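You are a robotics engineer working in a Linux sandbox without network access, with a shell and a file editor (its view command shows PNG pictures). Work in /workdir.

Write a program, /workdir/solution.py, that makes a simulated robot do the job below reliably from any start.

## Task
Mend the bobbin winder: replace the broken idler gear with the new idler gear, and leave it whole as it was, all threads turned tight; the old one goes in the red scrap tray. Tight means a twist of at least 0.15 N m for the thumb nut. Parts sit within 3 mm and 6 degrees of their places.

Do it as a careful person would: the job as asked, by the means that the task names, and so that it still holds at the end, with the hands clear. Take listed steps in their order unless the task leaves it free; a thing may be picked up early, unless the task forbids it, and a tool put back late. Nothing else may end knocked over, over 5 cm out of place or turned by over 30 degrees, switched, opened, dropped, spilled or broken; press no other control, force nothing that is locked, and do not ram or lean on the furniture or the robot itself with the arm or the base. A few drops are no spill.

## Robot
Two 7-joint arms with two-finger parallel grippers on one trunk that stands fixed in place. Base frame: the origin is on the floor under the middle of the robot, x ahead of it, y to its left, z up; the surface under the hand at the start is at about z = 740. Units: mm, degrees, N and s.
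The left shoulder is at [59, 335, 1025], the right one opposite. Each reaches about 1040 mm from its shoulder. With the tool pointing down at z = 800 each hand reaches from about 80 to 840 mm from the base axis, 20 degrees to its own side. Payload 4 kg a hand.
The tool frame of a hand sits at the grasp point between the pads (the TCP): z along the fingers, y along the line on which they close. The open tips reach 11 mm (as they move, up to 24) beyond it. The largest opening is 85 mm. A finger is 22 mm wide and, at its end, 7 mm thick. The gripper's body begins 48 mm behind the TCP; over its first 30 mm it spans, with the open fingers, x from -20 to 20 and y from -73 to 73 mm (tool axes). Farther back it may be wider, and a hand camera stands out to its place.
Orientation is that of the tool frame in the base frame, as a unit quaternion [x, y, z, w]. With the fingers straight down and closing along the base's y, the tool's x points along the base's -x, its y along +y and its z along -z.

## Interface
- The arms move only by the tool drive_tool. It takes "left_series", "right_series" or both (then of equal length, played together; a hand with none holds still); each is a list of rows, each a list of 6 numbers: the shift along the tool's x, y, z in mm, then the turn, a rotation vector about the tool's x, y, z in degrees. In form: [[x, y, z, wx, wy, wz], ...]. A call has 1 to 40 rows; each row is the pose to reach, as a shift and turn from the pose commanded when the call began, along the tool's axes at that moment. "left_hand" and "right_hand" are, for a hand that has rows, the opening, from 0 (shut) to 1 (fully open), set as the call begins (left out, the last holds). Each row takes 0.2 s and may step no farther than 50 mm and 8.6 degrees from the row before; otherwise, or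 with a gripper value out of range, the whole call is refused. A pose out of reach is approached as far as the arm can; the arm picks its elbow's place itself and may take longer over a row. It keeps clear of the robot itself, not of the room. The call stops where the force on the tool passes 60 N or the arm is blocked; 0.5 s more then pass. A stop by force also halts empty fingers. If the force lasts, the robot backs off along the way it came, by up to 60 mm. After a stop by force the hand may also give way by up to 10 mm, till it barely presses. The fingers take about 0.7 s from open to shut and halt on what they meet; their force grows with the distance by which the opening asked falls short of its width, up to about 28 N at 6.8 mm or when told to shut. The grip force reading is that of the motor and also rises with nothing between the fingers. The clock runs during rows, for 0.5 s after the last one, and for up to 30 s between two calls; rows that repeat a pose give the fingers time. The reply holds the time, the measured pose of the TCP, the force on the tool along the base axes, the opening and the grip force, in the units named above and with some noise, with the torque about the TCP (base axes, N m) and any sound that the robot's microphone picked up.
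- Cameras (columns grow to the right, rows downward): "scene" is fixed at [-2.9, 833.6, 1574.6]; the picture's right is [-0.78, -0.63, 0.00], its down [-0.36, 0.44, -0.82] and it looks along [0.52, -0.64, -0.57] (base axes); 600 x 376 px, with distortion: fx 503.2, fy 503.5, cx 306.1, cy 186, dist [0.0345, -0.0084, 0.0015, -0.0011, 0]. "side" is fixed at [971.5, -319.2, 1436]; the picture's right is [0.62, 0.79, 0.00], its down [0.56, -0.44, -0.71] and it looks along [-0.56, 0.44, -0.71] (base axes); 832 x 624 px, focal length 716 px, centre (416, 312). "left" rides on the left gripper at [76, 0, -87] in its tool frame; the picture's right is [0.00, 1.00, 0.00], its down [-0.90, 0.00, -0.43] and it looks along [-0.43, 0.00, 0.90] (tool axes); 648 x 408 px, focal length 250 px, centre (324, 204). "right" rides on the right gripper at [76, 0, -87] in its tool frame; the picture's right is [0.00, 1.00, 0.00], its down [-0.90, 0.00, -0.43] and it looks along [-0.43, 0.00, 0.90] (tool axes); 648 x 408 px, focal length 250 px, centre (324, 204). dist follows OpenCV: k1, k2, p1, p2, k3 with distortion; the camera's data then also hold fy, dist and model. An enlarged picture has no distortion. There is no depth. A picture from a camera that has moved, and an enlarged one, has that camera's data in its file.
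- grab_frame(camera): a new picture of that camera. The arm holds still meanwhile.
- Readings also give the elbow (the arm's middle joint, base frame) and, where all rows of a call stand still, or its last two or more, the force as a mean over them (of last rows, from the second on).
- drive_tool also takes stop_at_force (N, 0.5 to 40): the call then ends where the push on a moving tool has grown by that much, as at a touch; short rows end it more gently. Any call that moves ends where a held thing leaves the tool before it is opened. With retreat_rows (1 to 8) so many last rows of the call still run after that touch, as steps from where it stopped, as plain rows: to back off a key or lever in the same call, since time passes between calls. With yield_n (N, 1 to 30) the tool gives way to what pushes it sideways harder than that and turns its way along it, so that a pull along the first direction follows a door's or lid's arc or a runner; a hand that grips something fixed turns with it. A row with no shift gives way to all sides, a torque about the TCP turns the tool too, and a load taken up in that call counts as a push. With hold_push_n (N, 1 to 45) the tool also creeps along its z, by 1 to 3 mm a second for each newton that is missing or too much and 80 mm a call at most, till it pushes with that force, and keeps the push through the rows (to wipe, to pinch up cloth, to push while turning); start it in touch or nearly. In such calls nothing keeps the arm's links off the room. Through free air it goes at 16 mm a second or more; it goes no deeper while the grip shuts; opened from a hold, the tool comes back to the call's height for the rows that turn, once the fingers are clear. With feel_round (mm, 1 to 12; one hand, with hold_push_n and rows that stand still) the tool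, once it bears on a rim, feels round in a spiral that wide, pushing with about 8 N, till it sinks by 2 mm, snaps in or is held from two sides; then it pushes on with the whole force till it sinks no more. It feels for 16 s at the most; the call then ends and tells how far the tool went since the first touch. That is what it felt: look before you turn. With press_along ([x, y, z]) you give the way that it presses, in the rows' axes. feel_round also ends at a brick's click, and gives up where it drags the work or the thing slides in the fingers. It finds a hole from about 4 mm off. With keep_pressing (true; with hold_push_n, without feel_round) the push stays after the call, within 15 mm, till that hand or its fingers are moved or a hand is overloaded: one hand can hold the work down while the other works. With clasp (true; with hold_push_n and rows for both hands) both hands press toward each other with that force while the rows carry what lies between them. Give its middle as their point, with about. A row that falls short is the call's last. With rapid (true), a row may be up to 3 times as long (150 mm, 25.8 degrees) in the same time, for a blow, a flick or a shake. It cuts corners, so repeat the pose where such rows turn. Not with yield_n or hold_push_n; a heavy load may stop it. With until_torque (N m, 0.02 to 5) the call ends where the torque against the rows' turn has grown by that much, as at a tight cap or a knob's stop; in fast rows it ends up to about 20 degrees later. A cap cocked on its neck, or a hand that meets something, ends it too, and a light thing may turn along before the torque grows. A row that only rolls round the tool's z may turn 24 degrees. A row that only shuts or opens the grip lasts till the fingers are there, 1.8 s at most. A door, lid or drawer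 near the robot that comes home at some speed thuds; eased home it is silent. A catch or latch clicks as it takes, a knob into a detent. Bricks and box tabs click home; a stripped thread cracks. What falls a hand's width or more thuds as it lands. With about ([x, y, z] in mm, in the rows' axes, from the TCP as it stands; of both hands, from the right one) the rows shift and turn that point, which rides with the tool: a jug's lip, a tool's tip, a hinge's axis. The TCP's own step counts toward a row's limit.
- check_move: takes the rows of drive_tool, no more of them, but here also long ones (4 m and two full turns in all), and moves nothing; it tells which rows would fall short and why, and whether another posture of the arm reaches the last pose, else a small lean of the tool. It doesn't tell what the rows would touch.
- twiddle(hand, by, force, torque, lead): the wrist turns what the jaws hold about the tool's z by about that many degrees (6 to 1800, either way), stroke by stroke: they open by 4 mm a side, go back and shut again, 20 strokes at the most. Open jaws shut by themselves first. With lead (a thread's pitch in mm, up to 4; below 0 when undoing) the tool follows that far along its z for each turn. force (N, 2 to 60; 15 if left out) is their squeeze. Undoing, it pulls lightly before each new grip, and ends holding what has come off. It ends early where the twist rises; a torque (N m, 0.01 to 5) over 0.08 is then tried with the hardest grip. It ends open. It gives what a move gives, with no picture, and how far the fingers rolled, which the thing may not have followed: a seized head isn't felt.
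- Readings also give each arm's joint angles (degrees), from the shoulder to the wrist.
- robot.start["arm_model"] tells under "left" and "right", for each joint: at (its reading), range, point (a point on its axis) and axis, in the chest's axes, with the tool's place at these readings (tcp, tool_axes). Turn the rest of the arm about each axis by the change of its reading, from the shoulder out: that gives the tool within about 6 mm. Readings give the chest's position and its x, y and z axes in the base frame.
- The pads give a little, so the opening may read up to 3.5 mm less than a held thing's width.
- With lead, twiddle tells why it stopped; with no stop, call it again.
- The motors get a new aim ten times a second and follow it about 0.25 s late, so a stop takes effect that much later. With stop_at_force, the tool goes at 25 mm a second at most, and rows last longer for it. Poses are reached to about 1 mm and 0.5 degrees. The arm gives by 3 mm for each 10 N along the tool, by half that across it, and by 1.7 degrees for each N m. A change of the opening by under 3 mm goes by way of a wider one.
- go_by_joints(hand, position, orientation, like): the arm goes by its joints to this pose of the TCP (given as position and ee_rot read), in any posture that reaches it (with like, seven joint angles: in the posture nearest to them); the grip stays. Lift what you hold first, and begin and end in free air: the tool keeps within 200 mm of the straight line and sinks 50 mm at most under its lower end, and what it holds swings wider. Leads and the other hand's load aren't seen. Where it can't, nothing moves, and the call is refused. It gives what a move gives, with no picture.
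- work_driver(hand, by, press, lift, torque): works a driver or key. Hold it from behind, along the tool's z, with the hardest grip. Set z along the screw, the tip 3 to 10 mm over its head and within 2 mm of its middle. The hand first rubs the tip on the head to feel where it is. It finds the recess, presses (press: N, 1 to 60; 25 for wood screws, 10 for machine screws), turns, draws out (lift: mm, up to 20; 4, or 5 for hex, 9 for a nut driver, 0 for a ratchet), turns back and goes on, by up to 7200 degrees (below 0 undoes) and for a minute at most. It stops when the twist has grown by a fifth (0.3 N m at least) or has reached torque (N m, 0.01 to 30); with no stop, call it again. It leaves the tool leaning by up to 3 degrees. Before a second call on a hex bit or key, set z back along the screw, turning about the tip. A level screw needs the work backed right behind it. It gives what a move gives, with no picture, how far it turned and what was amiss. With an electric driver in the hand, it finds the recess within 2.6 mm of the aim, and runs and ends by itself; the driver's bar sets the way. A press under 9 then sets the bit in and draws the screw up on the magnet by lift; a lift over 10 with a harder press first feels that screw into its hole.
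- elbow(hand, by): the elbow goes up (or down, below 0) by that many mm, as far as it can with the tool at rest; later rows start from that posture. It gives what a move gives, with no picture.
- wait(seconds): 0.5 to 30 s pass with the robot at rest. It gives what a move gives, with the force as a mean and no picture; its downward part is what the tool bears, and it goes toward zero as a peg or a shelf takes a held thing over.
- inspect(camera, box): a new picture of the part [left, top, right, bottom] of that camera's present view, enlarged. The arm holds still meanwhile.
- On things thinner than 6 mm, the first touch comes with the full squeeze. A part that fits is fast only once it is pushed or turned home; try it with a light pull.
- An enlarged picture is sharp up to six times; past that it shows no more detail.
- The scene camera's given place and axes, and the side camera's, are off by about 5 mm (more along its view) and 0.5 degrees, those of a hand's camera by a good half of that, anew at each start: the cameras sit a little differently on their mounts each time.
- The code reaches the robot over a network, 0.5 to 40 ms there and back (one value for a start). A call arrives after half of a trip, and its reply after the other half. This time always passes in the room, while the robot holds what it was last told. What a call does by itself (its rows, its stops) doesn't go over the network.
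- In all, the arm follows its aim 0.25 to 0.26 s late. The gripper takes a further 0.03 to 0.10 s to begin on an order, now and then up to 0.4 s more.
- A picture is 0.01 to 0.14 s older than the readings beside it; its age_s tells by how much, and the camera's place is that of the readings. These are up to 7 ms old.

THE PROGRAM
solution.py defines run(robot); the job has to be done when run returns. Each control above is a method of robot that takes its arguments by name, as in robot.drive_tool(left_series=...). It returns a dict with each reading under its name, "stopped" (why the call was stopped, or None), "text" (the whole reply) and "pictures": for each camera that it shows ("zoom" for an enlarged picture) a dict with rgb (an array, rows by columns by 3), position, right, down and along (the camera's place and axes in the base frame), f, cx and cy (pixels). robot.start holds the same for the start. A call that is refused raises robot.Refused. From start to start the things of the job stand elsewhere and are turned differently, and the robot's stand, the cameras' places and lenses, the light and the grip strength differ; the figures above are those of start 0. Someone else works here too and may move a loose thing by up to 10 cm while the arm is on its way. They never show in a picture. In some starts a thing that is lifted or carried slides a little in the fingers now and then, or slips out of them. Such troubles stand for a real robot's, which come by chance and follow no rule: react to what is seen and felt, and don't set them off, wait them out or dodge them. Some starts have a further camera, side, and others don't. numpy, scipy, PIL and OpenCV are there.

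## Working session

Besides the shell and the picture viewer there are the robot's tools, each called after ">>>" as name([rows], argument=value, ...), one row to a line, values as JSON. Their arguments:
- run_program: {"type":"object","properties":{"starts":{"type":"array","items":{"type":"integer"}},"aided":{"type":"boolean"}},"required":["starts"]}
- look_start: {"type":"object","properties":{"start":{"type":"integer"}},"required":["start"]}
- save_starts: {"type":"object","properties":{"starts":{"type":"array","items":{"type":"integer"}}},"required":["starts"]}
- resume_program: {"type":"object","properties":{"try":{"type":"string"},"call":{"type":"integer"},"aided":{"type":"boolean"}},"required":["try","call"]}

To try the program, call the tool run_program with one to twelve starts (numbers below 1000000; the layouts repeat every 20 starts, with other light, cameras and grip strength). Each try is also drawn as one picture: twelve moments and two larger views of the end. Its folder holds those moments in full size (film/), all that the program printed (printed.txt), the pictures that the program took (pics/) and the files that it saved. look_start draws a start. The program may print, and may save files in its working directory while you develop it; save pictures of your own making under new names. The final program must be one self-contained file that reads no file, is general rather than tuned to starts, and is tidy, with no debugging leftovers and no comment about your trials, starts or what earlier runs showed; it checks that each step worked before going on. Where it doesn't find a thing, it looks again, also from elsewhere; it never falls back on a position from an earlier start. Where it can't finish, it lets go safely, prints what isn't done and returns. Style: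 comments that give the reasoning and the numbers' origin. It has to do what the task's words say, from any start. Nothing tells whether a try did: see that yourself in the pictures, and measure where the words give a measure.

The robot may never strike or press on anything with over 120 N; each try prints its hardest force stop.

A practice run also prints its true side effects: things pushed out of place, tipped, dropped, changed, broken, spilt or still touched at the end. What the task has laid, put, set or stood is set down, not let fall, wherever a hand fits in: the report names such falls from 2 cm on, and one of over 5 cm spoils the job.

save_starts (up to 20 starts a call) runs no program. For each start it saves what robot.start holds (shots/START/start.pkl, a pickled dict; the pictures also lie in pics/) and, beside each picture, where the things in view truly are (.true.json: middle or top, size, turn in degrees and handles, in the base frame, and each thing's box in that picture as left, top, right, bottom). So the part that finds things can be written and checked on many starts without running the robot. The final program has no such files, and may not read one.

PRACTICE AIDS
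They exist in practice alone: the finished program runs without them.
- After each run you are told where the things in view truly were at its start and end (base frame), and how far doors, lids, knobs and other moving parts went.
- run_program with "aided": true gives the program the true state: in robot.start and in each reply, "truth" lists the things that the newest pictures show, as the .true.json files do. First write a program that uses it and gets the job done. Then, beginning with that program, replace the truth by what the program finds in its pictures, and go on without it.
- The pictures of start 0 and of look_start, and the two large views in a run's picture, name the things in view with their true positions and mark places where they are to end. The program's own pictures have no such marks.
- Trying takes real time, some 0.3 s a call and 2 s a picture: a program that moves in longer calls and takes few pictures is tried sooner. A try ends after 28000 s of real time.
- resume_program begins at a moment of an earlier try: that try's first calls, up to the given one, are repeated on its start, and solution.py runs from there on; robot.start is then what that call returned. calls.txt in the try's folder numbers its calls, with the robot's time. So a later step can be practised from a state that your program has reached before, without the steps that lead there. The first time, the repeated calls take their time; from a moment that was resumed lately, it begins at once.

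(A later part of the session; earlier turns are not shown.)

```bash
cd /workdir; cat src/d_bench.py
```

```text
# ---------------------------------------------------------------- the things on the table

# The table seen from above, in cells of 2 mm.
CELL, CORNER = 2., np.array([0., -600.])
CELLS = (grid(np.arange(550), np.arange(750)) * CELL + CORNER).reshape(550, 750, 2)
# The fingers open by this much more than what they grip: 4.5 mm on each side.
GAP = 9
# At a greater slant the wrist would come within a hand's width of the table.
STEEPEST = 62
# Let go within this angle of its rest, a part's middle is still over its base, and it falls upright.
RIGHTS_ITSELF = 35


def cells_of(points):
    return np.clip(np.round((points[..., :2] - CORNER) / CELL), 0, np.array(CELLS.shape[:2]) - 1).astype(np.int32)


def rested(pose, shape, height):
    """The pose, moved up or down till the shape's lowest point is at that height."""
    return shift(z=height - apply(pose, shape.points)[:, 2].min()) @ pose


def strain(slant):
    """What a slant of the hand costs, in the degrees by which a part may lie off upright to spare it."""
    return slant ** 2 / 120 + 20 * np.maximum(slant - STEEPEST, 0)


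class Thing:
    """Something to keep track of. Its pose is kept relative to what carries it.

    Each kind has a shape, and an area: the mm2 of its colour that show from above.
    """

    period = 180      # the turn after which it looks the same
    sure = .5         # the share of its outline that has to be found
    rest = np.eye(4)  # how it lies on a flat surface

    def __init__(self, name, colour):
        self.name, self.colour = name, colour
        self.carrier = self.local = None
        self.astray = False

    @property
    def bulk(self):
        """What of it stands in the hand's way."""
        return self.shape

    @property
    def pose(self):
        """Where it is, or was last known to be if it is astray; None till it is first found."""
        if self.carrier is None:
            return self.local
        return None if self.carrier.pose is None else self.carrier.pose @ self.local

    def put(self, pose, carrier=None):
        self.carrier, self.astray = carrier, False
        self.local = pose if carrier is None else inv(carrier.pose) @ pose

    def twists(self, pose):
        """A pose, then the same turned by up to 6.4 degrees: half the pitch of a gear's teeth."""
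        return [moved_to(turn(z=angle) @ pose, pose[:3, 3])
                for angle in (0, 3.2, -3.2, 6.4, -6.4) if abs(angle) < self.period / 2]


class Bed(Thing):
    shape, area = BED, 12000


class Tray(Thing):
    shape, bulk, area = TRAY, HOLLOW, 9800


class Part(Thing):
    """A part of the winder, with its seat on the bed. Each kind has these besides:

    pin: the top of what it slides onto; yaw: the tool's on the bed when it holds the part there;
    tips: the height over its underside down to which the fingers reach;
    handles: middle and width of what it can be held by, the usual one first;
    mark: middle and radius of the patch of colour by which it is searched for after a fall;
    slack: how far off along the part's own axes that patch's middle may be seen;
    stable: the attitudes in which it comes to rest on a flat surface;
    lies: the attitudes in which it may be let go on the table, on its way to lying upright.
    """

    lies = [turn(y=angle) @ turn(z=spin) for angle, spin in grid(range(0, 91, 10), range(0, 360, 15))]

    def __init__(self, name, colour, seat):
        super().__init__(name, colour)
        self.seat, self.mark_colour, self.rough = seat, colour, self.shape
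        self.colours = [colour]
        self.round = self.period < 180
        self.width = self.handles[0][1]
        self.open = self.width + GAP
        # The room to leave under it when it is carried, in case it slides and tips in the fingers.
        self.sag = 13 + .15 * self.shape.radius
        # Whether it has left its seat yet, and whether the hand has it in other than the usual way.
        self.taken = self.awkward = False

    def attitudes(self):
        """Ways in which it may have come to lie; a round part's differ only by their axis."""
        ways = Rotation.random(150 if self.round else 1200, random_state=0)
        return [turn(*way) for way in ways.as_rotvec(degrees=True)]

    def twins(self, pose):
        """A pose and those that its outline is easily mistaken for."""
        return [pose]

    def off_rest(self, pose):
        return angle_between(pose[2, :3], self.rest[2, :3])

    def levelled(self, pose):
        """A pose, tipped to lie at rest."""
        return moved_to(turn(z=heading(pose)) @ self.rest, pose[:3, 3])

    def usual_grip(self, yaw, lean=0., higher=0.):
        """The tool's pose on the part. A lean dips one corner of the 22 mm wide fingertips."""
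        tips = self.tips + higher + 11 * abs(math.sin(math.radians(lean)))
        return downward((0, 0, tips), yaw, lean) @ shift(z=-fingertips(self.width))

    def usual_grips(self):
        """Those by which it can go on its pin, as (cost, pose): deep and upright is best."""
        options = grid(range(0, 360, 10) if self.round else (self.yaw,), span(24, 8), (0, 3, 6, 9))
        grips = [(2 * abs(lean) + 8 * higher, self.usual_grip(yaw, lean, higher)) for yaw, lean, higher in options]
        return [(cost, grip) for cost, grip in grips if grip[2, 3] - fingertips(self.width) < self.handles[0][0][2] + 2]

    def other_grips(self, lie, middle, width):
        """All grips across a handle of the part lying so, costed by how well it could be laid down from them."""
        grips = []
        for yaw, lean in grid(range(0, 360, 15), range(-170, 181, 10)):
            centred = downward(middle, yaw, lean)
            steep = slant(lie @ centred)
            if steep > STEEPEST:
                continue
            for aside, depth in grid((0, -5, 5), (7, 3)):
                grip = centred @ shift(aside, 0, depth - fingertips(width))
                x, y, z = apply(inv(grip), self.shape.skin).T
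                # Nothing wider than the handle may come between the pads, and nothing at all up by the links.
                reach = fingertips(width) + 1 - z
                if not ((abs(x) < 12) & (reach > 0) & (abs(y) > width / 2 + 1.5) | (abs(x) < 21) & (reach > 42)).any():
                    cost = abs(aside) - 2 * depth + strain(steep) + self.landings(grip, width + GAP).min()
                    grips.append((cost, grip))
        return grips

    def next_grip(self, lie):
        """The tool's pose and the width for the best grip, once the part has been let go so on a bare table."""
        floor = apply(lie, self.shape.points)[:, 2].min()
        if self.off_rest(lie) > RIGHTS_ITSELF:
            grips = [(cost, lie @ grip, width) for middle, width in self.handles
                     for cost, grip in self.other_grips(lie, middle, width)]
            for _, pose, width in sorted(grips, key=lambda option: option[0]):
                if apply(pose, hand_points(width + GAP))[:, 2].min() > floor:
                    return pose, width
        return rested(self.levelled(lie), self.shape, floor) @ self.usual_grip(self.yaw), self.width

    def landings(self, grip, opening):
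        """What each of its lies costs from a grip: for being off upright, for a fall and for the hand's slant."""
        ups = np.array(self.lies)[:, 2, :3]
        hand = apply(grip, np.vstack([hand_shape(round(opening)).points, HOUSING.points]))
        fall = np.maximum((self.shape.points @ ups.T).min(0) + .5 - (hand @ ups.T).min(0), 0)
        return angle_between(ups, self.rest[2, :3]) + 8 * fall + strain(angle_between(ups, -grip[:3, 2]))


class Crank(Part):
    """Its hub is gripped with the knob away from the camera. Laid down, it tips onto the end of its arm."""

    shape, area, period, sure, rest = CRANK, 600, 360, .45, turn(x=31.7)
    pin, yaw, tips = 65, 270, 5
    handles, mark = (((0, 0, 11), 22), ((0, -36, 40), 16)), ((0, -36, 36), 8)
    slack, stable = (3, 3, 3), [rest, turn(y=90), turn(y=-90), turn(x=152), turn(x=-152)]
    lies = [turn(x=angle) for angle in (31.7, 24, 16, 8, 0)] + [turn(y=90), turn(y=-90)]

    def __init__(self):
        super().__init__('crank', 'pale', shift(DRIVE, 0, 56))
        self.mark_colour, self.colours = 'brown', ['brown', 'pale', 'dark']


class Plate(Part):
    shape, area, period = PLATE, 4400, 360
    pin, yaw, tips = 72, 180, -8
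    handles, mark = [((x, 0, 4), 26) for x in (0, 45, -45)], ((0, 0, 4), 13)
    slack, stable = (78, 3, 6), [turn(), turn(x=90)]
    lies = [turn(y=angle) for angle in (0, 7, -7)]

    def __init__(self):
        super().__init__('bridge plate', 'pale', shift(-1, 0, 46))
        self.rough = ROUGH_PLATE

    def attitudes(self):
        """It is too long to stand up, and the same from below."""
        return [turn(z=yaw) @ turn(y=pitch) @ turn(x=roll)
                for yaw, pitch, roll in grid(range(0, 180, 6), span(24, 8), span(50, 25))]

    def twins(self, pose):
        return [pose, pose @ turn(z=180)]


class Nut(Part):
    shape, area, period = NUT, 550, 3
    pin, yaw, tips = 66, 270, 1.5
    handles, mark = (((0, 0, 9), 23),), ((0, 0, 9), 11)
    slack, stable = (6, 6, 6), [turn(x=angle) for angle in (0, 90, 180)]

    def twins(self, pose):
        return [pose, pose @ shift(z=18.9) @ turn(x=180)]


class Gear(Part):
    shape, area, period = GEAR, 1400, TOOTH
    pin, yaw, tips = 39.5, 180, 11
    handles, mark = (((0, 0, 16), 22), ((0, 0, 5), 44)), ((0, 0, 8), 16)
    slack, stable = (15, 15, 12), [turn(x=angle) for angle in (0, 90, 131, 180)]

    def __init__(self, name, colour, sure):
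        super().__init__(name, colour, shift(PIN, 0, BED_TOP))
        self.sure, self.rough = sure, ROUGH_GEAR

    def twins(self, pose):
        return [way @ turn(z=TOOTH * k / 4) for way in (pose, pose @ shift(z=10) @ turn(x=180)) for k in range(4)]


class Bench:
    """What is where, and how to find it in a picture."""

    def __init__(self, arm, camera):
        self.arm, self.camera = arm, camera
        # The rough height that the task gives, till it is felt.
        self.table = 740.
        self.leaflet = np.zeros(CELLS.shape[:2], np.float32)
        self.bed, self.tray, self.dish = Bed('winder', 'teal'), Tray('red tray', 'red'), Tray('blue dish', 'blue')
        self.crank, self.plate = Crank(), Plate()
        self.nuts = [Nut('thumb nut', 'dark', shift(x, 0, 54)) for x in STUDS]
        # The broken gear lacks some teeth, so less of its outline can be found.
        self.old, self.new = Gear('broken gear', 'orange', .35), Gear('new gear', 'pale', .45)
        self.things = [self.bed, self.tray, self.dish, self.crank, self.plate, *self.nuts, self.old, self.new]
        for part in (self.crank, self.plate, *self.nuts, self.old):
            part.carrier, part.local = self.bed, part.seat

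    def known(self, *but):
        return [thing for thing in self.things if thing not in but and thing.pose is not None and not thing.astray]

    def laden(self, thing):
        """A thing's shape with the parts that it carries, which hide some of its outline."""
        riders = [Solid(apply(part.local, solid.points)) for part in self.things if part.carrier is thing
                  for solid in part.shape.solids]
        return Shape(thing.shape.solids + riders, thing.shape.rims) if riders else thing.shape

    def others(self, thing):
        return [(other.shape, other.pose) for other in self.known(thing) if other.carrier is not thing]

    def heights(self, margin, *but):
        """How high things stand in each cell or within the margin of it; held things left out."""
        bodies = [apply(thing.pose, solid.points) for thing in self.known(*but) if thing.carrier is not self.arm
                  for solid in thing.bulk.solids]
        top = np.zeros_like(self.leaflet)
        for body in sorted(bodies, key=lambda points: points[:, 2].max()):
            cv2.fillConvexPoly(top, cv2.convexHull(cells_of(body)[:, ::-1].copy()), body[:, 2].max() - self.table)
        kernel = np.ones((2 * round(margin / CELL) + 1,) * 2, np.uint8)
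        return cv2.dilate(np.maximum(top, self.leaflet), kernel) + self.table

    def from_above(self, view, mask, height):
        """A mask of a picture, laid out in cells as if all it shows were at that height."""
        pixels, _ = view.project(np.dstack([CELLS, np.full(CELLS.shape[:2], self.table + height)]))
        return view.sample(mask.astype(np.float32), np.clip(pixels, -9, 9999)) > .5

    def explained(self, view, things):
        """The pixels of some things. A part may lie on the bed's slab or in a tray, so these stay open to view."""
        return view.covered([(thing.pose, solid) for thing in things
                             for solid in thing.shape.solids[0 if isinstance(thing, Part) else 1:]])

    def map_leaflet(self, view):
        """Note the room taken by the leaflet: a big white sheet that leans back at 57 degrees."""
        sheet = self.from_above(view, view.colour('pale') & ~self.explained(view, self.known()), 0)
        # It stands at the back; white things behind the camera are walls.
        sheet[CELLS[..., 0] < view.pose[0, 3] + 100] = False
        self.leaflet[:] = 0
        _, labels, stats, _ = cv2.connectedComponentsWithStats(sheet.astype(np.uint8))
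        for label in np.flatnonzero(stats[1:, cv2.CC_STAT_AREA] * CELL ** 2 > 12000) + 1:
            foot = np.where(labels == label, CELLS[..., 0], 1e4).min(0)
            # The fingers hide its corners, so it is taken as 50 mm wider on each side.
            foot = minimum_filter1d(foot, round(100 / CELL))
            self.leaflet = np.maximum(self.leaflet, np.clip((CELLS[..., 0] - foot) * 1.55, 0, 270), dtype=np.float32)

    def blobs(self, thing, view):
        """Where there are patches of a thing's colour and about its size, the likeliest first."""
        others = [other for other in self.known(thing) if other.carrier is not thing]
        mask = view.colour(thing.colour) & ~self.explained(view, others)
        patch = self.from_above(view, mask, 12) & (self.leaflet < 30)
        # The plate cuts the bed's colour in two, so patches near each other are joined.
        reach = np.ones((2 * round(thing.shape.radius / 8 / CELL) + 1,) * 2, np.uint8)
        count, labels = cv2.connectedComponents(cv2.dilate(patch.astype(np.uint8), reach))
        share = np.bincount(labels[patch], minlength=count) * CELL ** 2 / thing.area
        likely = sorted(np.flatnonzero((share > .2) & (share < 3)), key=lambda label: abs(math.log(share[label])))
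        return [CELLS[patch & (labels == label)].mean(0) for label in likely[:4]]

    def support(self, place, thing):
        """What a thing would lie on at a place (None for the table), and at what height."""
        for other, half, height in ((self.bed, (95, 48), BED_TOP), (self.tray, (50, 40), TRAY_FLOOR),
                                    (self.dish, (50, 40), TRAY_FLOOR)):
            if other in self.known(thing) and (abs(apply(inv(other.pose), (*place, 0))[:2]) < half).all():
                return other, self.table + height
        return None, self.table

    def look_at(self, shape, pose, slack):
        """An enlarged picture of a shape and that many mm round it."""
        points = apply(pose, shape.points)
        return self.camera.look((points[::3, None] + grid((-slack, slack), (-slack, slack), (0,))).reshape(-1, 3))

    def spot(self, thing, view):
        """Look closer at each patch of a thing's colour till its outline fits. True if it does."""
        gap = np.clip(thing.shape.radius / 30, .6, 2.5)
        shifts = grid(span(12.5 * gap, gap), span(12.5 * gap, gap), (0,))
        for place in self.blobs(thing, view):
            carrier, height = self.support(place, thing)
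            centred = thing.rest @ shift(*-thing.shape.middle)
            guesses = [rested(shift(*place) @ turn(z=yaw) @ centred, thing.shape, height)
                       for yaw in np.arange(0, thing.period, 3.3)]
            size = thing.shape.radius + 12.5 * gap
            close = self.camera.look(grid((-size, size), (-size, size), (0,)) + (*place, height + 10))
            pose, share = locate(close, self.laden(thing), guesses, shifts, FAR_OFF, self.others(thing))
            if share > thing.sure:
                pose = rested(pose, thing.shape, height)
                if thing is self.bed:
                    pose = self.right_way_round(close, pose)
                thing.put(pose, carrier)
                return True
        return False

    def right_way_round(self, view, pose):
        """The bed's outline fits both ways; the big drive gear covers the teal at one end only."""
        teal = view.colour('teal').astype(np.float32)
        face = np.vstack([ring(radius, 32, DRIVE) for radius in (20, 24)])
        face = face[face[:, 0] < DRIVE - 5]

        def bare(way):
            return view.sample(teal, view.project(apply(way, face))[0][None]).mean()
        DEV.note('   brass', bare(pose), bare(pose @ turn(z=180)))  #DEV
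        return min((pose, pose @ turn(z=180)), key=bare)

    def likeness(self, part, colour, view):
        """1 for each pixel of a colour, but less where something else of that colour is known to be."""
        # The bed's steel and brass pass for pale and orange. The part may well lie on such a thing.
        similar = [other for other in self.known(part)
                   if other.colour == colour or other is self.bed and colour in ('pale', 'orange')]
        return (view.colour(colour) * (1 - .6 * self.explained(view, similar))).astype(np.float32)

    def marks(self, part, views, near):
        """Places round a point on which the views agree as a patch like the part's mark, the likeliest first."""
        step, radius = 3., part.mark[1]
        sides = span(240, step) + near[0], span(240, step) + near[1], np.arange(-18, 100, step) + self.table
        cells, seen = grid(*sides).reshape(len(sides[0]), -1, 3), []
        for view in views:
            seen.append(view.sample(self.likeness(part, part.mark_colour, view), np.clip(view.project(cells)[0], -9, 9999)))
        # One view may miss it, behind the fingers or the winder.
        seen = np.sort(seen, 0)
        agreed = (.7 * seen[-2] + .3 * seen[0]).reshape([len(side) for side in sides])
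        patch = gaussian_filter(agreed, .6 * radius / step) - gaussian_filter(agreed, 1.5 * radius / step)
        cells = cells.reshape(*patch.shape, 3)
        peaks = (patch == maximum_filter(patch, int(2 * radius / step) + 1)) & (patch > .03)
        # What falls seldom rolls farther than 150 mm.
        places = cells[peaks][np.argsort(-patch[peaks] / (1 + (norm(cells[peaks] - near, axis=1) / 150) ** 2))]
        return [place for place in places if 0 < place[2] - self.table < 85 and self.leaflet[tuple(cells_of(place))] < 20]

    def tumbled(self, part, views, place):
        """Fit a part that may lie any way up to views of its mark at a place. True if it fits."""
        others, floor = self.others(part), self.support(place[:2], part)[1]
        patches = [sum(self.likeness(part, colour, view) for colour in part.colours) for view in views]
        patches = [cv2.GaussianBlur(patch - .4, (0, 0), 2) / part.area for patch in patches]
        at_mark, middle = inv(shift(*part.mark[0])), shift(*part.shape.middle)
        landmarks, random = np.array([(0, 0, 0), (0, 0, 22), part.handles[-1][0]]), np.random.default_rng(0)

        def search(poses, free):
            """From coarse to fine: keep the best few distinct poses, and try small turns of each next."""
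            for shape, gap, slack, keep, spread in (
                    (part.rough, 3, part.slack, 8 + 16 * free, 7), (part.rough, 1.6, np.divide(part.slack, 5), 6, 3),
                    (part.shape, .8, (1.6,) * 3, 6, 1.5), (part.shape, .5, (0,) * 3, 6, 0)):
                shifts, best = grid(*(span(max(reach, gap), gap) for reach in slack)), []
                blur = 1.8 if part.round and gap > 1 else .6 * gap
                votes = [vote(views, shape, pose, shifts @ pose[:3, :3].T * (1, 1, free), [], blur, patches)
                         for pose in poses]
                for _, pose in sorted(votes, key=lambda found: -found[0]):
                    if len(best) < keep and all(abs(apply(pose, landmarks) - apply(other, landmarks)).max() > 2 * gap
                                                for other in best):
                        best.append(pose)
                poses = best + [moved_to(turn(*random.normal(0, spread, 3) * (free, free, 1)) @ pose,
                                         apply(pose, part.shape.middle)) @ inv(middle) for pose in best for _ in range(5 + 4 * free)]
                if gap == 1.6:
                    poses = [twin for pose in poses for twin in part.twins(pose)]
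                if not free:
                    poses = [rested(pose, part.shape, floor) for pose in poses]
            return [refine(views, part.shape, pose, TUMBLED if free else LYING, others) for pose in best]

        # Most often it lies flat, so such a fit is given a start of 0.05.
        lying = [rested(shift(*place) @ turn(z=yaw) @ way @ at_mark, part.shape, floor)
                 for way in part.stable for yaw in range(0, 360, 8)]
        fits = [(pose, share + .05) for pose, share in search(lying, False)]
        fits += search([shift(*place) @ way @ at_mark for way in part.attitudes()], True)
        fits = sorted((fit for fit in fits if self.possible(part, fit[0])), key=lambda fit: -fit[1])
        DEV.tumbled(self, part, views, place, fits)  #DEV
        if not fits or fits[0][1] < part.sure - .08:
            return False
        pose = fits[0][0]
        carrier, height = self.support(pose[:2, 3], part)
        if part.off_rest(pose) < 5:
            pose = part.levelled(pose)
            if apart(pose, rested(pose, part.shape, height)) < 2.5:
                pose = rested(pose, part.shape, height)
        part.put(pose, carrier)
        return True

    def possible(self, part, pose):
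        """Whether a pose keeps a part out of the table, the bed's slab and the other parts."""
        points = apply(pose, part.shape.skin)
        # A loose part may have been knocked away by the fall, so only twins count: it is not to be taken for one.
        bodies = [(self.bed.pose, BED.solids[0])] + [(other.pose, other.shape.solids[0]) for other in self.known(part)
                                                     if other.shape is part.shape]
        depths = [-solid.outside(apply(inv(place), points)).max(1).min() for place, solid in bodies]
        return points[:, 2].min() > self.table - 3 and max(depths) < 3.5

    def check(self, thing, slack=6.):
        """Measure a thing anew if it is within slack mm of where it was. True if it is."""
        view = self.look_at(thing.shape, thing.pose, slack + 3)
        shifts = grid(span(slack, slack / 11), span(slack, slack / 11), (0,))
        pose, share = locate(view, self.laden(thing), thing.twists(thing.pose), shifts, RESTING, self.others(thing))
        if share > thing.sure:
            thing.put(pose, thing.carrier)
        return share > thing.sure

    def height_on_pin(self, part):
        """How far over its seat a part stands on its pin, as seen; None if it isn't there."""
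        seat = self.bed.pose @ part.seat
        view = self.look_at(part.shape, seat, 8)
        # The holes leave a part some 0.4 mm of play on its pin.
        pose, share = locate(view, part.shape, part.twists(seat), grid((0,), (0,), np.arange(-1, 14, .7)),
                             (.3, .3, 5, 0, 0, 5), self.others(part))
        if share < part.sure:
            return None
        part.put(pose, self.bed)
        return pose[2, 3] - seat[2, 3]

    def measure_grip(self, part):
        """Measure how a part sits in the fingers that have just shut on it.

        One picture hardly tells a shift along the line of sight, but the part's height is known.
        """
        view, axes = self.look_at(part.shape, part.pose, 6), self.arm.pose[:3, :3]
        pose, share = locate(view, part.shape, part.twists(part.pose), grid(span(3, .5), span(1, .5), (0,)) @ axes.T,
                             (2, 1, .1, .1, .2, 5), [], axes)
        DEV.note('   gripped at', part.name, 'share', share, 'change', as_row(inv(self.arm.pose) @ pose @ inv(part.local)), 'local', DEV.pose(inv(self.arm.pose) @ pose)); DEV.truth(part.name.split()[-1])  #DEV
        if share > part.sure:
            part.put(pose, self.arm)

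    def has_slid(self, part):
        """Whether a part has slid in the fingers; if so its new place there is measured.

        Between flat pads it can only shift along the tool's x and z and turn about its y.
        """
        view, tool = self.look_at(part.shape, part.pose, 12), self.arm.pose
        axes, pads = tool[:3, :3], tool @ shift(z=fingertips(self.arm.opening) - 6)
        _, before = refine([view], part.shape, part.pose, (.3, .3, .3, .3, .5, 1), [], axes, reaches=(.6, .4))
        guesses = [pads @ turn(y=angle) @ inv(pads) @ part.pose for angle in sorted(span(24, 4), key=abs)]
        shifts = grid(span(6, .75), (0,), np.arange(-2, 16, .75)) @ axes.T
        pose, share = locate(view, part.shape, guesses, shifts, (1, .3, 3, .3, 3, 1), [], axes)
        (old, scale), (new, _) = (view.project(apply(way, part.shape.points)) for way in (part.pose, pose))
        DEV.note('   in hand', part.name, 'moved', (norm(new - old, axis=1) * scale).max(), 'before', before, 'share', share, 'change', as_row(inv(pads) @ pose @ inv(part.pose) @ pads)); DEV.truth(part.name.split()[-1])  #DEV
        # A fit scatters along the line of sight, so only what moves in the picture counts.
        slid = share > max(part.sure, before + .1) and (norm(new - old, axis=1) * scale).max() > 1.8
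        if slid:
            part.put(pose, self.arm)
        return slid
```

```bash
cd /workdir; sed -n 272,293p src/e_job.py; cat src/a_shapes.py; cat dev/t17.py; cat dev/build.py
```

```text
    def on_pin(self, part):
        if part.carrier is not self.bench.bed:
            return False
        off = inv(part.seat) @ part.local
        return (norm(off[:2, 3]) < 2.5 and off[2, 3] < 15 and angle_between(off[2, :3], (0, 0, 1)) < 10
                and (part.round or abs(heading(off)) < 10))

    def grip_on_bed(self, part):
        """The tool's pose for a part on its pin. A nut is met where it will be once it is free."""
        bench = self.bench
        seat = bench.bed.pose @ part.seat @ shift(z=THREAD if part in bench.nuts else 0)
        place = apply(seat, (0, 0, part.tips + fingertips(part.width)))
        return downward(place, heading(bench.bed.pose if part.round else seat) + part.yaw)

    def grip_on_table(self, part):
        """The tool's pose for a loose part and the part's width there; the usual grip if that can be had."""
        def pick(grips, width, margins):
            options = [(cost + self.swing(part.pose @ grip), part.pose @ grip) for cost, grip in grips]
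            return self.choose(options, hand_points(width + GAP), margins, part)

        pose = pick(part.usual_grips(), part.width, (10, 4, 2)) if part.off_rest(part.pose) < 1 else None
"""Mend the bobbin winder: swap its broken idler gear for the new one.

The crank, both thumb nuts and the bridge plate come off and are laid aside,
the broken gear goes in the red tray, the new one on its pin, and the rest goes
back on in reverse order. The left arm does all the work and its hand camera
all the measuring: the known outline of a thing is fitted to the edges in a
picture. Each step is checked by sight or feel before the next begins.

Units are mm, degrees, N and N m. A pose is a 4 x 4 matrix in the base frame.
"""
import math
from contextlib import suppress
from functools import cached_property, lru_cache

import cv2
import numpy as np
from numpy.linalg import inv, norm
from scipy.ndimage import gaussian_filter, maximum_filter, maximum_filter1d, minimum_filter1d
from scipy.spatial import ConvexHull
from scipy.spatial.transform import Rotation


class Trouble(Exception):
    """A step went wrong in a way that another attempt may put right."""


class Short(Trouble):
    """The arm didn't get to where it was sent."""


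class Stuck(Exception):
    """The job can't be finished."""


# ---------------------------------------------------------------- poses

def shift(x=0., y=0., z=0.):
    pose = np.eye(4)
    pose[:3, 3] = x, y, z
    return pose


def turn(x=0., y=0., z=0.):
    """The pose of a rotation vector in degrees."""
    pose = np.eye(4)
    pose[:3, :3] = Rotation.from_rotvec([x, y, z], degrees=True).as_matrix()
    return pose


def as_row(pose):
    """Shift and rotation vector of a pose: a row for drive_tool."""
    return np.r_[pose[:3, 3], Rotation.from_matrix(pose[:3, :3]).as_rotvec(degrees=True)]


def as_pose(row):
    return shift(*row[:3]) @ turn(*row[3:])


def apply(pose, points):
    return np.asarray(points, float) @ pose[:3, :3].T + pose[:3, 3]


def moved_to(pose, place):
    return shift(*(np.asarray(place) - pose[:3, 3])) @ pose


def wrap(angle, period=360.):
    return (angle + period / 2) % period - period / 2


def heading(pose):
    """Turn about the vertical, read off the y axis, which a lean leaves alone."""
    return math.degrees(math.atan2(-pose[0, 1], pose[1, 1]))


def angle_between(a, b):
    """The angle between unit vectors; a may be a list of them."""
    return np.degrees(np.arccos(np.clip(np.dot(a, b), -1, 1)))


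def slant(tool):
    """How far the fingers are from pointing straight down."""
    return angle_between(tool[:3, 2], (0, 0, -1))


def apart(a, b):
    return norm(a[:3, 3] - b[:3, 3])


def alike(a, b, distance, angle):
    """Whether two poses differ by less than a distance and an angle."""
    return apart(a, b) < distance and np.vdot(a[:3, :3], b[:3, :3]) > 1 + 2 * math.cos(math.radians(angle))


def downward(place, yaw, lean=0.):
    """A tool pose with the fingers down; a lean above 0 lifts the camera's side."""
    return shift(*place) @ turn(z=yaw) @ turn(y=180 + lean)


def grid(*sides):
    return np.stack(np.meshgrid(*sides, indexing='ij'), -1).reshape(-1, len(sides)).astype(float)


def span(reach, step):
    count = int(reach / step)
    return np.arange(-count, count + 1) * step


# ---------------------------------------------------------------- shapes

def ring(radius, z, x=0., y=0., corners=32):
    angle = np.arange(corners) * 2 * math.pi / corners
    return np.c_[x + radius * np.cos(angle), y + radius * np.sin(angle), np.full(corners, z)]


def lathe(profile, x=0., y=0., corners=32):
    """Corners of a round body, from its (radius, z) pairs."""
    return np.vstack([ring(radius, z, x, y, corners) for radius, z in profile])


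def slab(half_x, half_y, profile):
    """Corners of a box with round ends; the halves reach to the roundings' middles."""
    return np.vstack([lathe(profile, x, y, 12) for x, y in grid((-half_x, half_x), (-half_y, half_y))])


def teeth(z):
    """An idler's rim: 28 teeth of module 1.5, 2.9 wide at the root and 1.4 at the tip."""
    tooth = [[19.1, -1.45, z], [22.45, -.7, z], [22.45, .7, z], [19.1, 1.45, z]]
    return np.vstack([apply(turn(z=k * TOOTH), tooth) for k in range(28)])


class Solid:
    """A convex body. Its silhouette is looked for if it has a tint (see TINTS)."""

    def __init__(self, points, tint=None):
        hull = ConvexHull(points)
        self.points, self.tint = hull.points[hull.vertices], tint
        self.faces, self.normals = hull.points[hull.simplices], hull.equations[:, :3]
        self.planes = np.unique(hull.equations.round(4), axis=0)

    def showing(self, eye):
        """The corners of the silhouette. A glossy teal face loses its colour when seen at under 14 degrees."""
        if self.tint != 'teal':
            return self.points
        rays = eye - self.faces.mean(1)
        return self.faces[(rays * self.normals).sum(1) > math.sin(math.radians(14)) * norm(rays, axis=1)].reshape(-1, 3)

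    def outside(self, points):
        """How far each point lies outside each face."""
        return points @ self.planes[:, :3].T + self.planes[:, 3]

    def hides(self, eye, points, grown):
        """Which lines of sight pass through the body, grown by that many mm."""
        near, far = self.outside(points) - grown, self.outside(eye) - grown
        crossing = near / np.where(near == far, 1e-9, near - far)
        enter = np.where(near >= far, crossing, 0).max(1)
        leave = np.where(near < far, crossing, 1).min(1)
        return np.maximum(enter, 0) < np.minimum(leave, 1)


class Shape:
    """Solids, and sharp rims on their faces as (corners, 1 if facing up or -1 if down)."""

    def __init__(self, solids, rims=()):
        self.solids, self.rims = solids, rims
        self.points = np.vstack([solid.points for solid in solids] + [rim for rim, _ in rims])
        self.middle = (self.points.min(0) + self.points.max(0)) / 2
        self.radius = norm(self.points - self.middle, axis=1).max()

    @cached_property
    def skin(self):
        """Points some 5 mm apart all over the surface, to check clearances with."""
        points = [self.points]
        for solid in self.solids:
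            low, high = solid.points.min(0), solid.points.max(0)
            cells = grid(*(np.linspace(a, b, int((b - a) / 5) + 2) for a, b in zip(low, high)))
            depth = solid.outside(cells).max(1)
            points.append(cells[(depth < .1) & (depth > -4)])
        return np.vstack(points)


# The sizes are those of this make of winder, as measured on its parts. A part's
# origin is the middle of its underside. The bed's x runs along the row of gears
# from the drive gear to the spindle.
TOOTH = 360 / 28
STUDS, DRIVE, PIN, SPINDLE = (-77., 75.), -35., 13., 43.
BED_TOP, TRAY_FLOOR, TRAY_RIM = 22., 4., 16.
EDGE = [(4.6 * math.cos(a), 4.6 * math.sin(a)) for a in np.radians([0, 22.5, 45, 67.5, 85])]
BED = Shape(
    [Solid(slab(90.06, 43.12, [(r, z) for r, h in EDGE for z in (7.4 - h, 17.4 + h)]), 'teal')]
    + [Solid(lathe([(radius, 0), (radius, top)], x, corners=12)) for x, radius, top in (
        (STUDS[0], 7.5, 46), (STUDS[0], 3, 66), (STUDS[1], 7.5, 46), (STUDS[1], 3, 66),
        (DRIVE, 28.5, 32), (DRIVE, 11, 45), (DRIVE, 6, 56), (DRIVE, 4, 65), (PIN, 3, 39.5),
        (SPINDLE, 10.5, 32), (SPINDLE, 6, 45), (SPINDLE, 3, 72))])
TRAY = Shape([Solid(slab(43, 33, [(10, 0), (12, 14), (11, TRAY_RIM)]), 'any')])
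# A tray as it stands in the way: a floor of 100 by 80 with four walls round it.
HOLLOW = Shape([Solid(grid((-55, 55), (-45, 45), (0, TRAY_FLOOR)))]
               + [Solid(grid(x, y, (0, TRAY_RIM)) * (side, side, 1)) for side in (1, -1)
                  for x, y in (((-55, 55), (40, 45)), ((50, 55), (-45, 45)))])
GEAR = Shape(
    [Solid(lathe([(19.1, 0), (19.1, 10)])), Solid(lathe([(11, 10), (11, 21.2), (10.2, 22)]), 'any')],
    [(teeth(10), 1), (ring(3.45, 21.8), 1), (teeth(0), -1), (ring(3.45, .2), -1)])
# From afar, or before it is known how it is turned, the teeth blur into a ring.
ROUGH_GEAR = Shape([Solid(lathe([(21.5, 0), (21.5, 10)]), 'any'), GEAR.solids[1]],
                   [(ring(21.5, 10), 1), (ring(10.6, 21.6), 1), (ring(21.5, 0), -1)])
PLATE = Shape(
    [Solid(grid((-88, 88), (-13, 13), (0, 8)))],
    [(rim, facing) for z, facing in ((8, 1), (0, -1)) for rim in (
        np.array([[-88, -13, z], [88, -13, z], [88, 13, z], [-88, 13, z]], float),
        ring(3.7, z, -76), ring(6.75, z, -34), ring(3.8, z, 44), ring(3.7, z, 76))])
# Lying askew, it shows a side face, whose lower edge stands out more than its upper.
ROUGH_PLATE = Shape([Solid(PLATE.solids[0].points, 'any')], PLATE.rims)
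NUT = Shape([Solid(lathe([(10.9, 2.9), (11.9, 3.9), (11.9, 15), (10.9, 16)]), 'dark'),
             Solid(lathe([(7.75, 0), (7.75, 2.9)], corners=16))],
            [(ring(3.4, 16), 1), (ring(7.75, 0), -1), (ring(3.3, 0), -1)])
CRANK = Shape(
    [Solid(lathe([(10.2, 0), (11, .8), (11, 23.7), (10.2, 24.5)]), 'any'),
     Solid(grid((-5.8, 5.8), (-41.7, 0), (20, 23.5)), 'any'),
     Solid(lathe([(4.5, 23.5), (7.1, 29.5), (8.3, 42), (5, 47.2)], y=-36, corners=24), 'any')],
    [(ring(10.2, 24.5), 1), (ring(10.2, 0), -1), (ring(4.3, 0), -1)])


def fingertips(opening):
    """How far the tips reach past the TCP: they swing on links of 57 mm, 24 at the most."""
    return 24 - 57.15 + math.sqrt(57.15 ** 2 - (opening / 2 - 6) ** 2)


@lru_cache(maxsize=None)
def hand_shape(opening):
    """The hand in tool axes: pads, fingers, links, then body, camera and wrist."""
    pad, tip = opening / 2, fingertips(opening)
    solids = []
    for side in (1, -1):
        solids += [Solid(points * [1, side, 1]) for points in (
            grid((-11, 11), (pad, pad + 7.5), (tip - 38, tip)),
            np.vstack([grid((-8, 8), (pad + 7, pad + 14), (tip - 18,)),
                       grid((-13, 13), (pad, pad + 22), (tip - 48,))]),
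            np.vstack([grid((-19, 19), (pad, pad + 27), (tip - 42,)),
                       grid((-20, 20), (8, min(73, pad + 50)), (-78,))]))]
    return Shape(solids + [Solid(grid((-20, 20), (-38, 38), (-78, -55))),
                           Solid(lathe([(38, -78), (50, -130), (55, -350)], corners=12))])


# The camera's housing, left out of the hand because it hides nothing from its own lens.
HOUSING = Shape([Solid(grid((50, 105), (-25, 25), (-130, -78)))])


def hand_points(opening):
    return np.vstack([hand_shape(round(opening)).skin, HOUSING.skin])
"""bed drift during the nut strokes, and joints at the stroke ends"""
import sys,glob,json,numpy as np
for p in sys.argv[1:]:
  for r in sorted(glob.glob(f'/workdir/runs/{p}*')):
    L=[json.loads(l) for l in open(r+'/log.txt')]; out=[]; cur=[]
    for d in L+[None]:
        s=d and d['kw'].get('left_series')
        if s and abs(abs(s[1][5])-180)<1 and abs(s[1][0])<.01 and s[0]>8 and not d['kw'].get('rapid'): cur.append(d['r'])
        elif cur:
            if len(cur)>8:
                B=np.array([t['centre'][:2] for x in cur for t in x.get('truth',[]) if 'bed' in t['name'] and 'centre' in t]); J=np.array([x['left_joint angles'] for x in cur[:4]])
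                out.append('%2.0fmm j3 %3.0f..%3.0f %.1fs'%(np.linalg.norm(np.diff(B,axis=0),axis=1).max() if len(B)>1 else -1,J[:,2].min(),J[:,2].max(),(cur[4]['time']-cur[0]['time'])/4))
            cur=[]
    print(r[14:],' | '.join(out))
import sys, glob
final = len(sys.argv) > 1 and sys.argv[1] == 'final'
src = ''.join(open(f).read() for f in sorted(glob.glob('/workdir/src/[a-e]_*.py')))
if final:
    src = ''.join(l for l in src.splitlines(True) if not l.rstrip().endswith('#DEV'))
    assert 'DEV' not in src
    open('/workdir/solution.py', 'w').write(src)
else:
    src += open('/workdir/src/z_dev.py').read()
    open('/workdir/dev/sol.py', 'w').write(src)
    if len(sys.argv) > 1 and sys.argv[1] != 'dev': src += open(sys.argv[1]).read()
    open('/workdir/solution.py', 'w').write(src)
print(len(src.splitlines()), 'lines')
```

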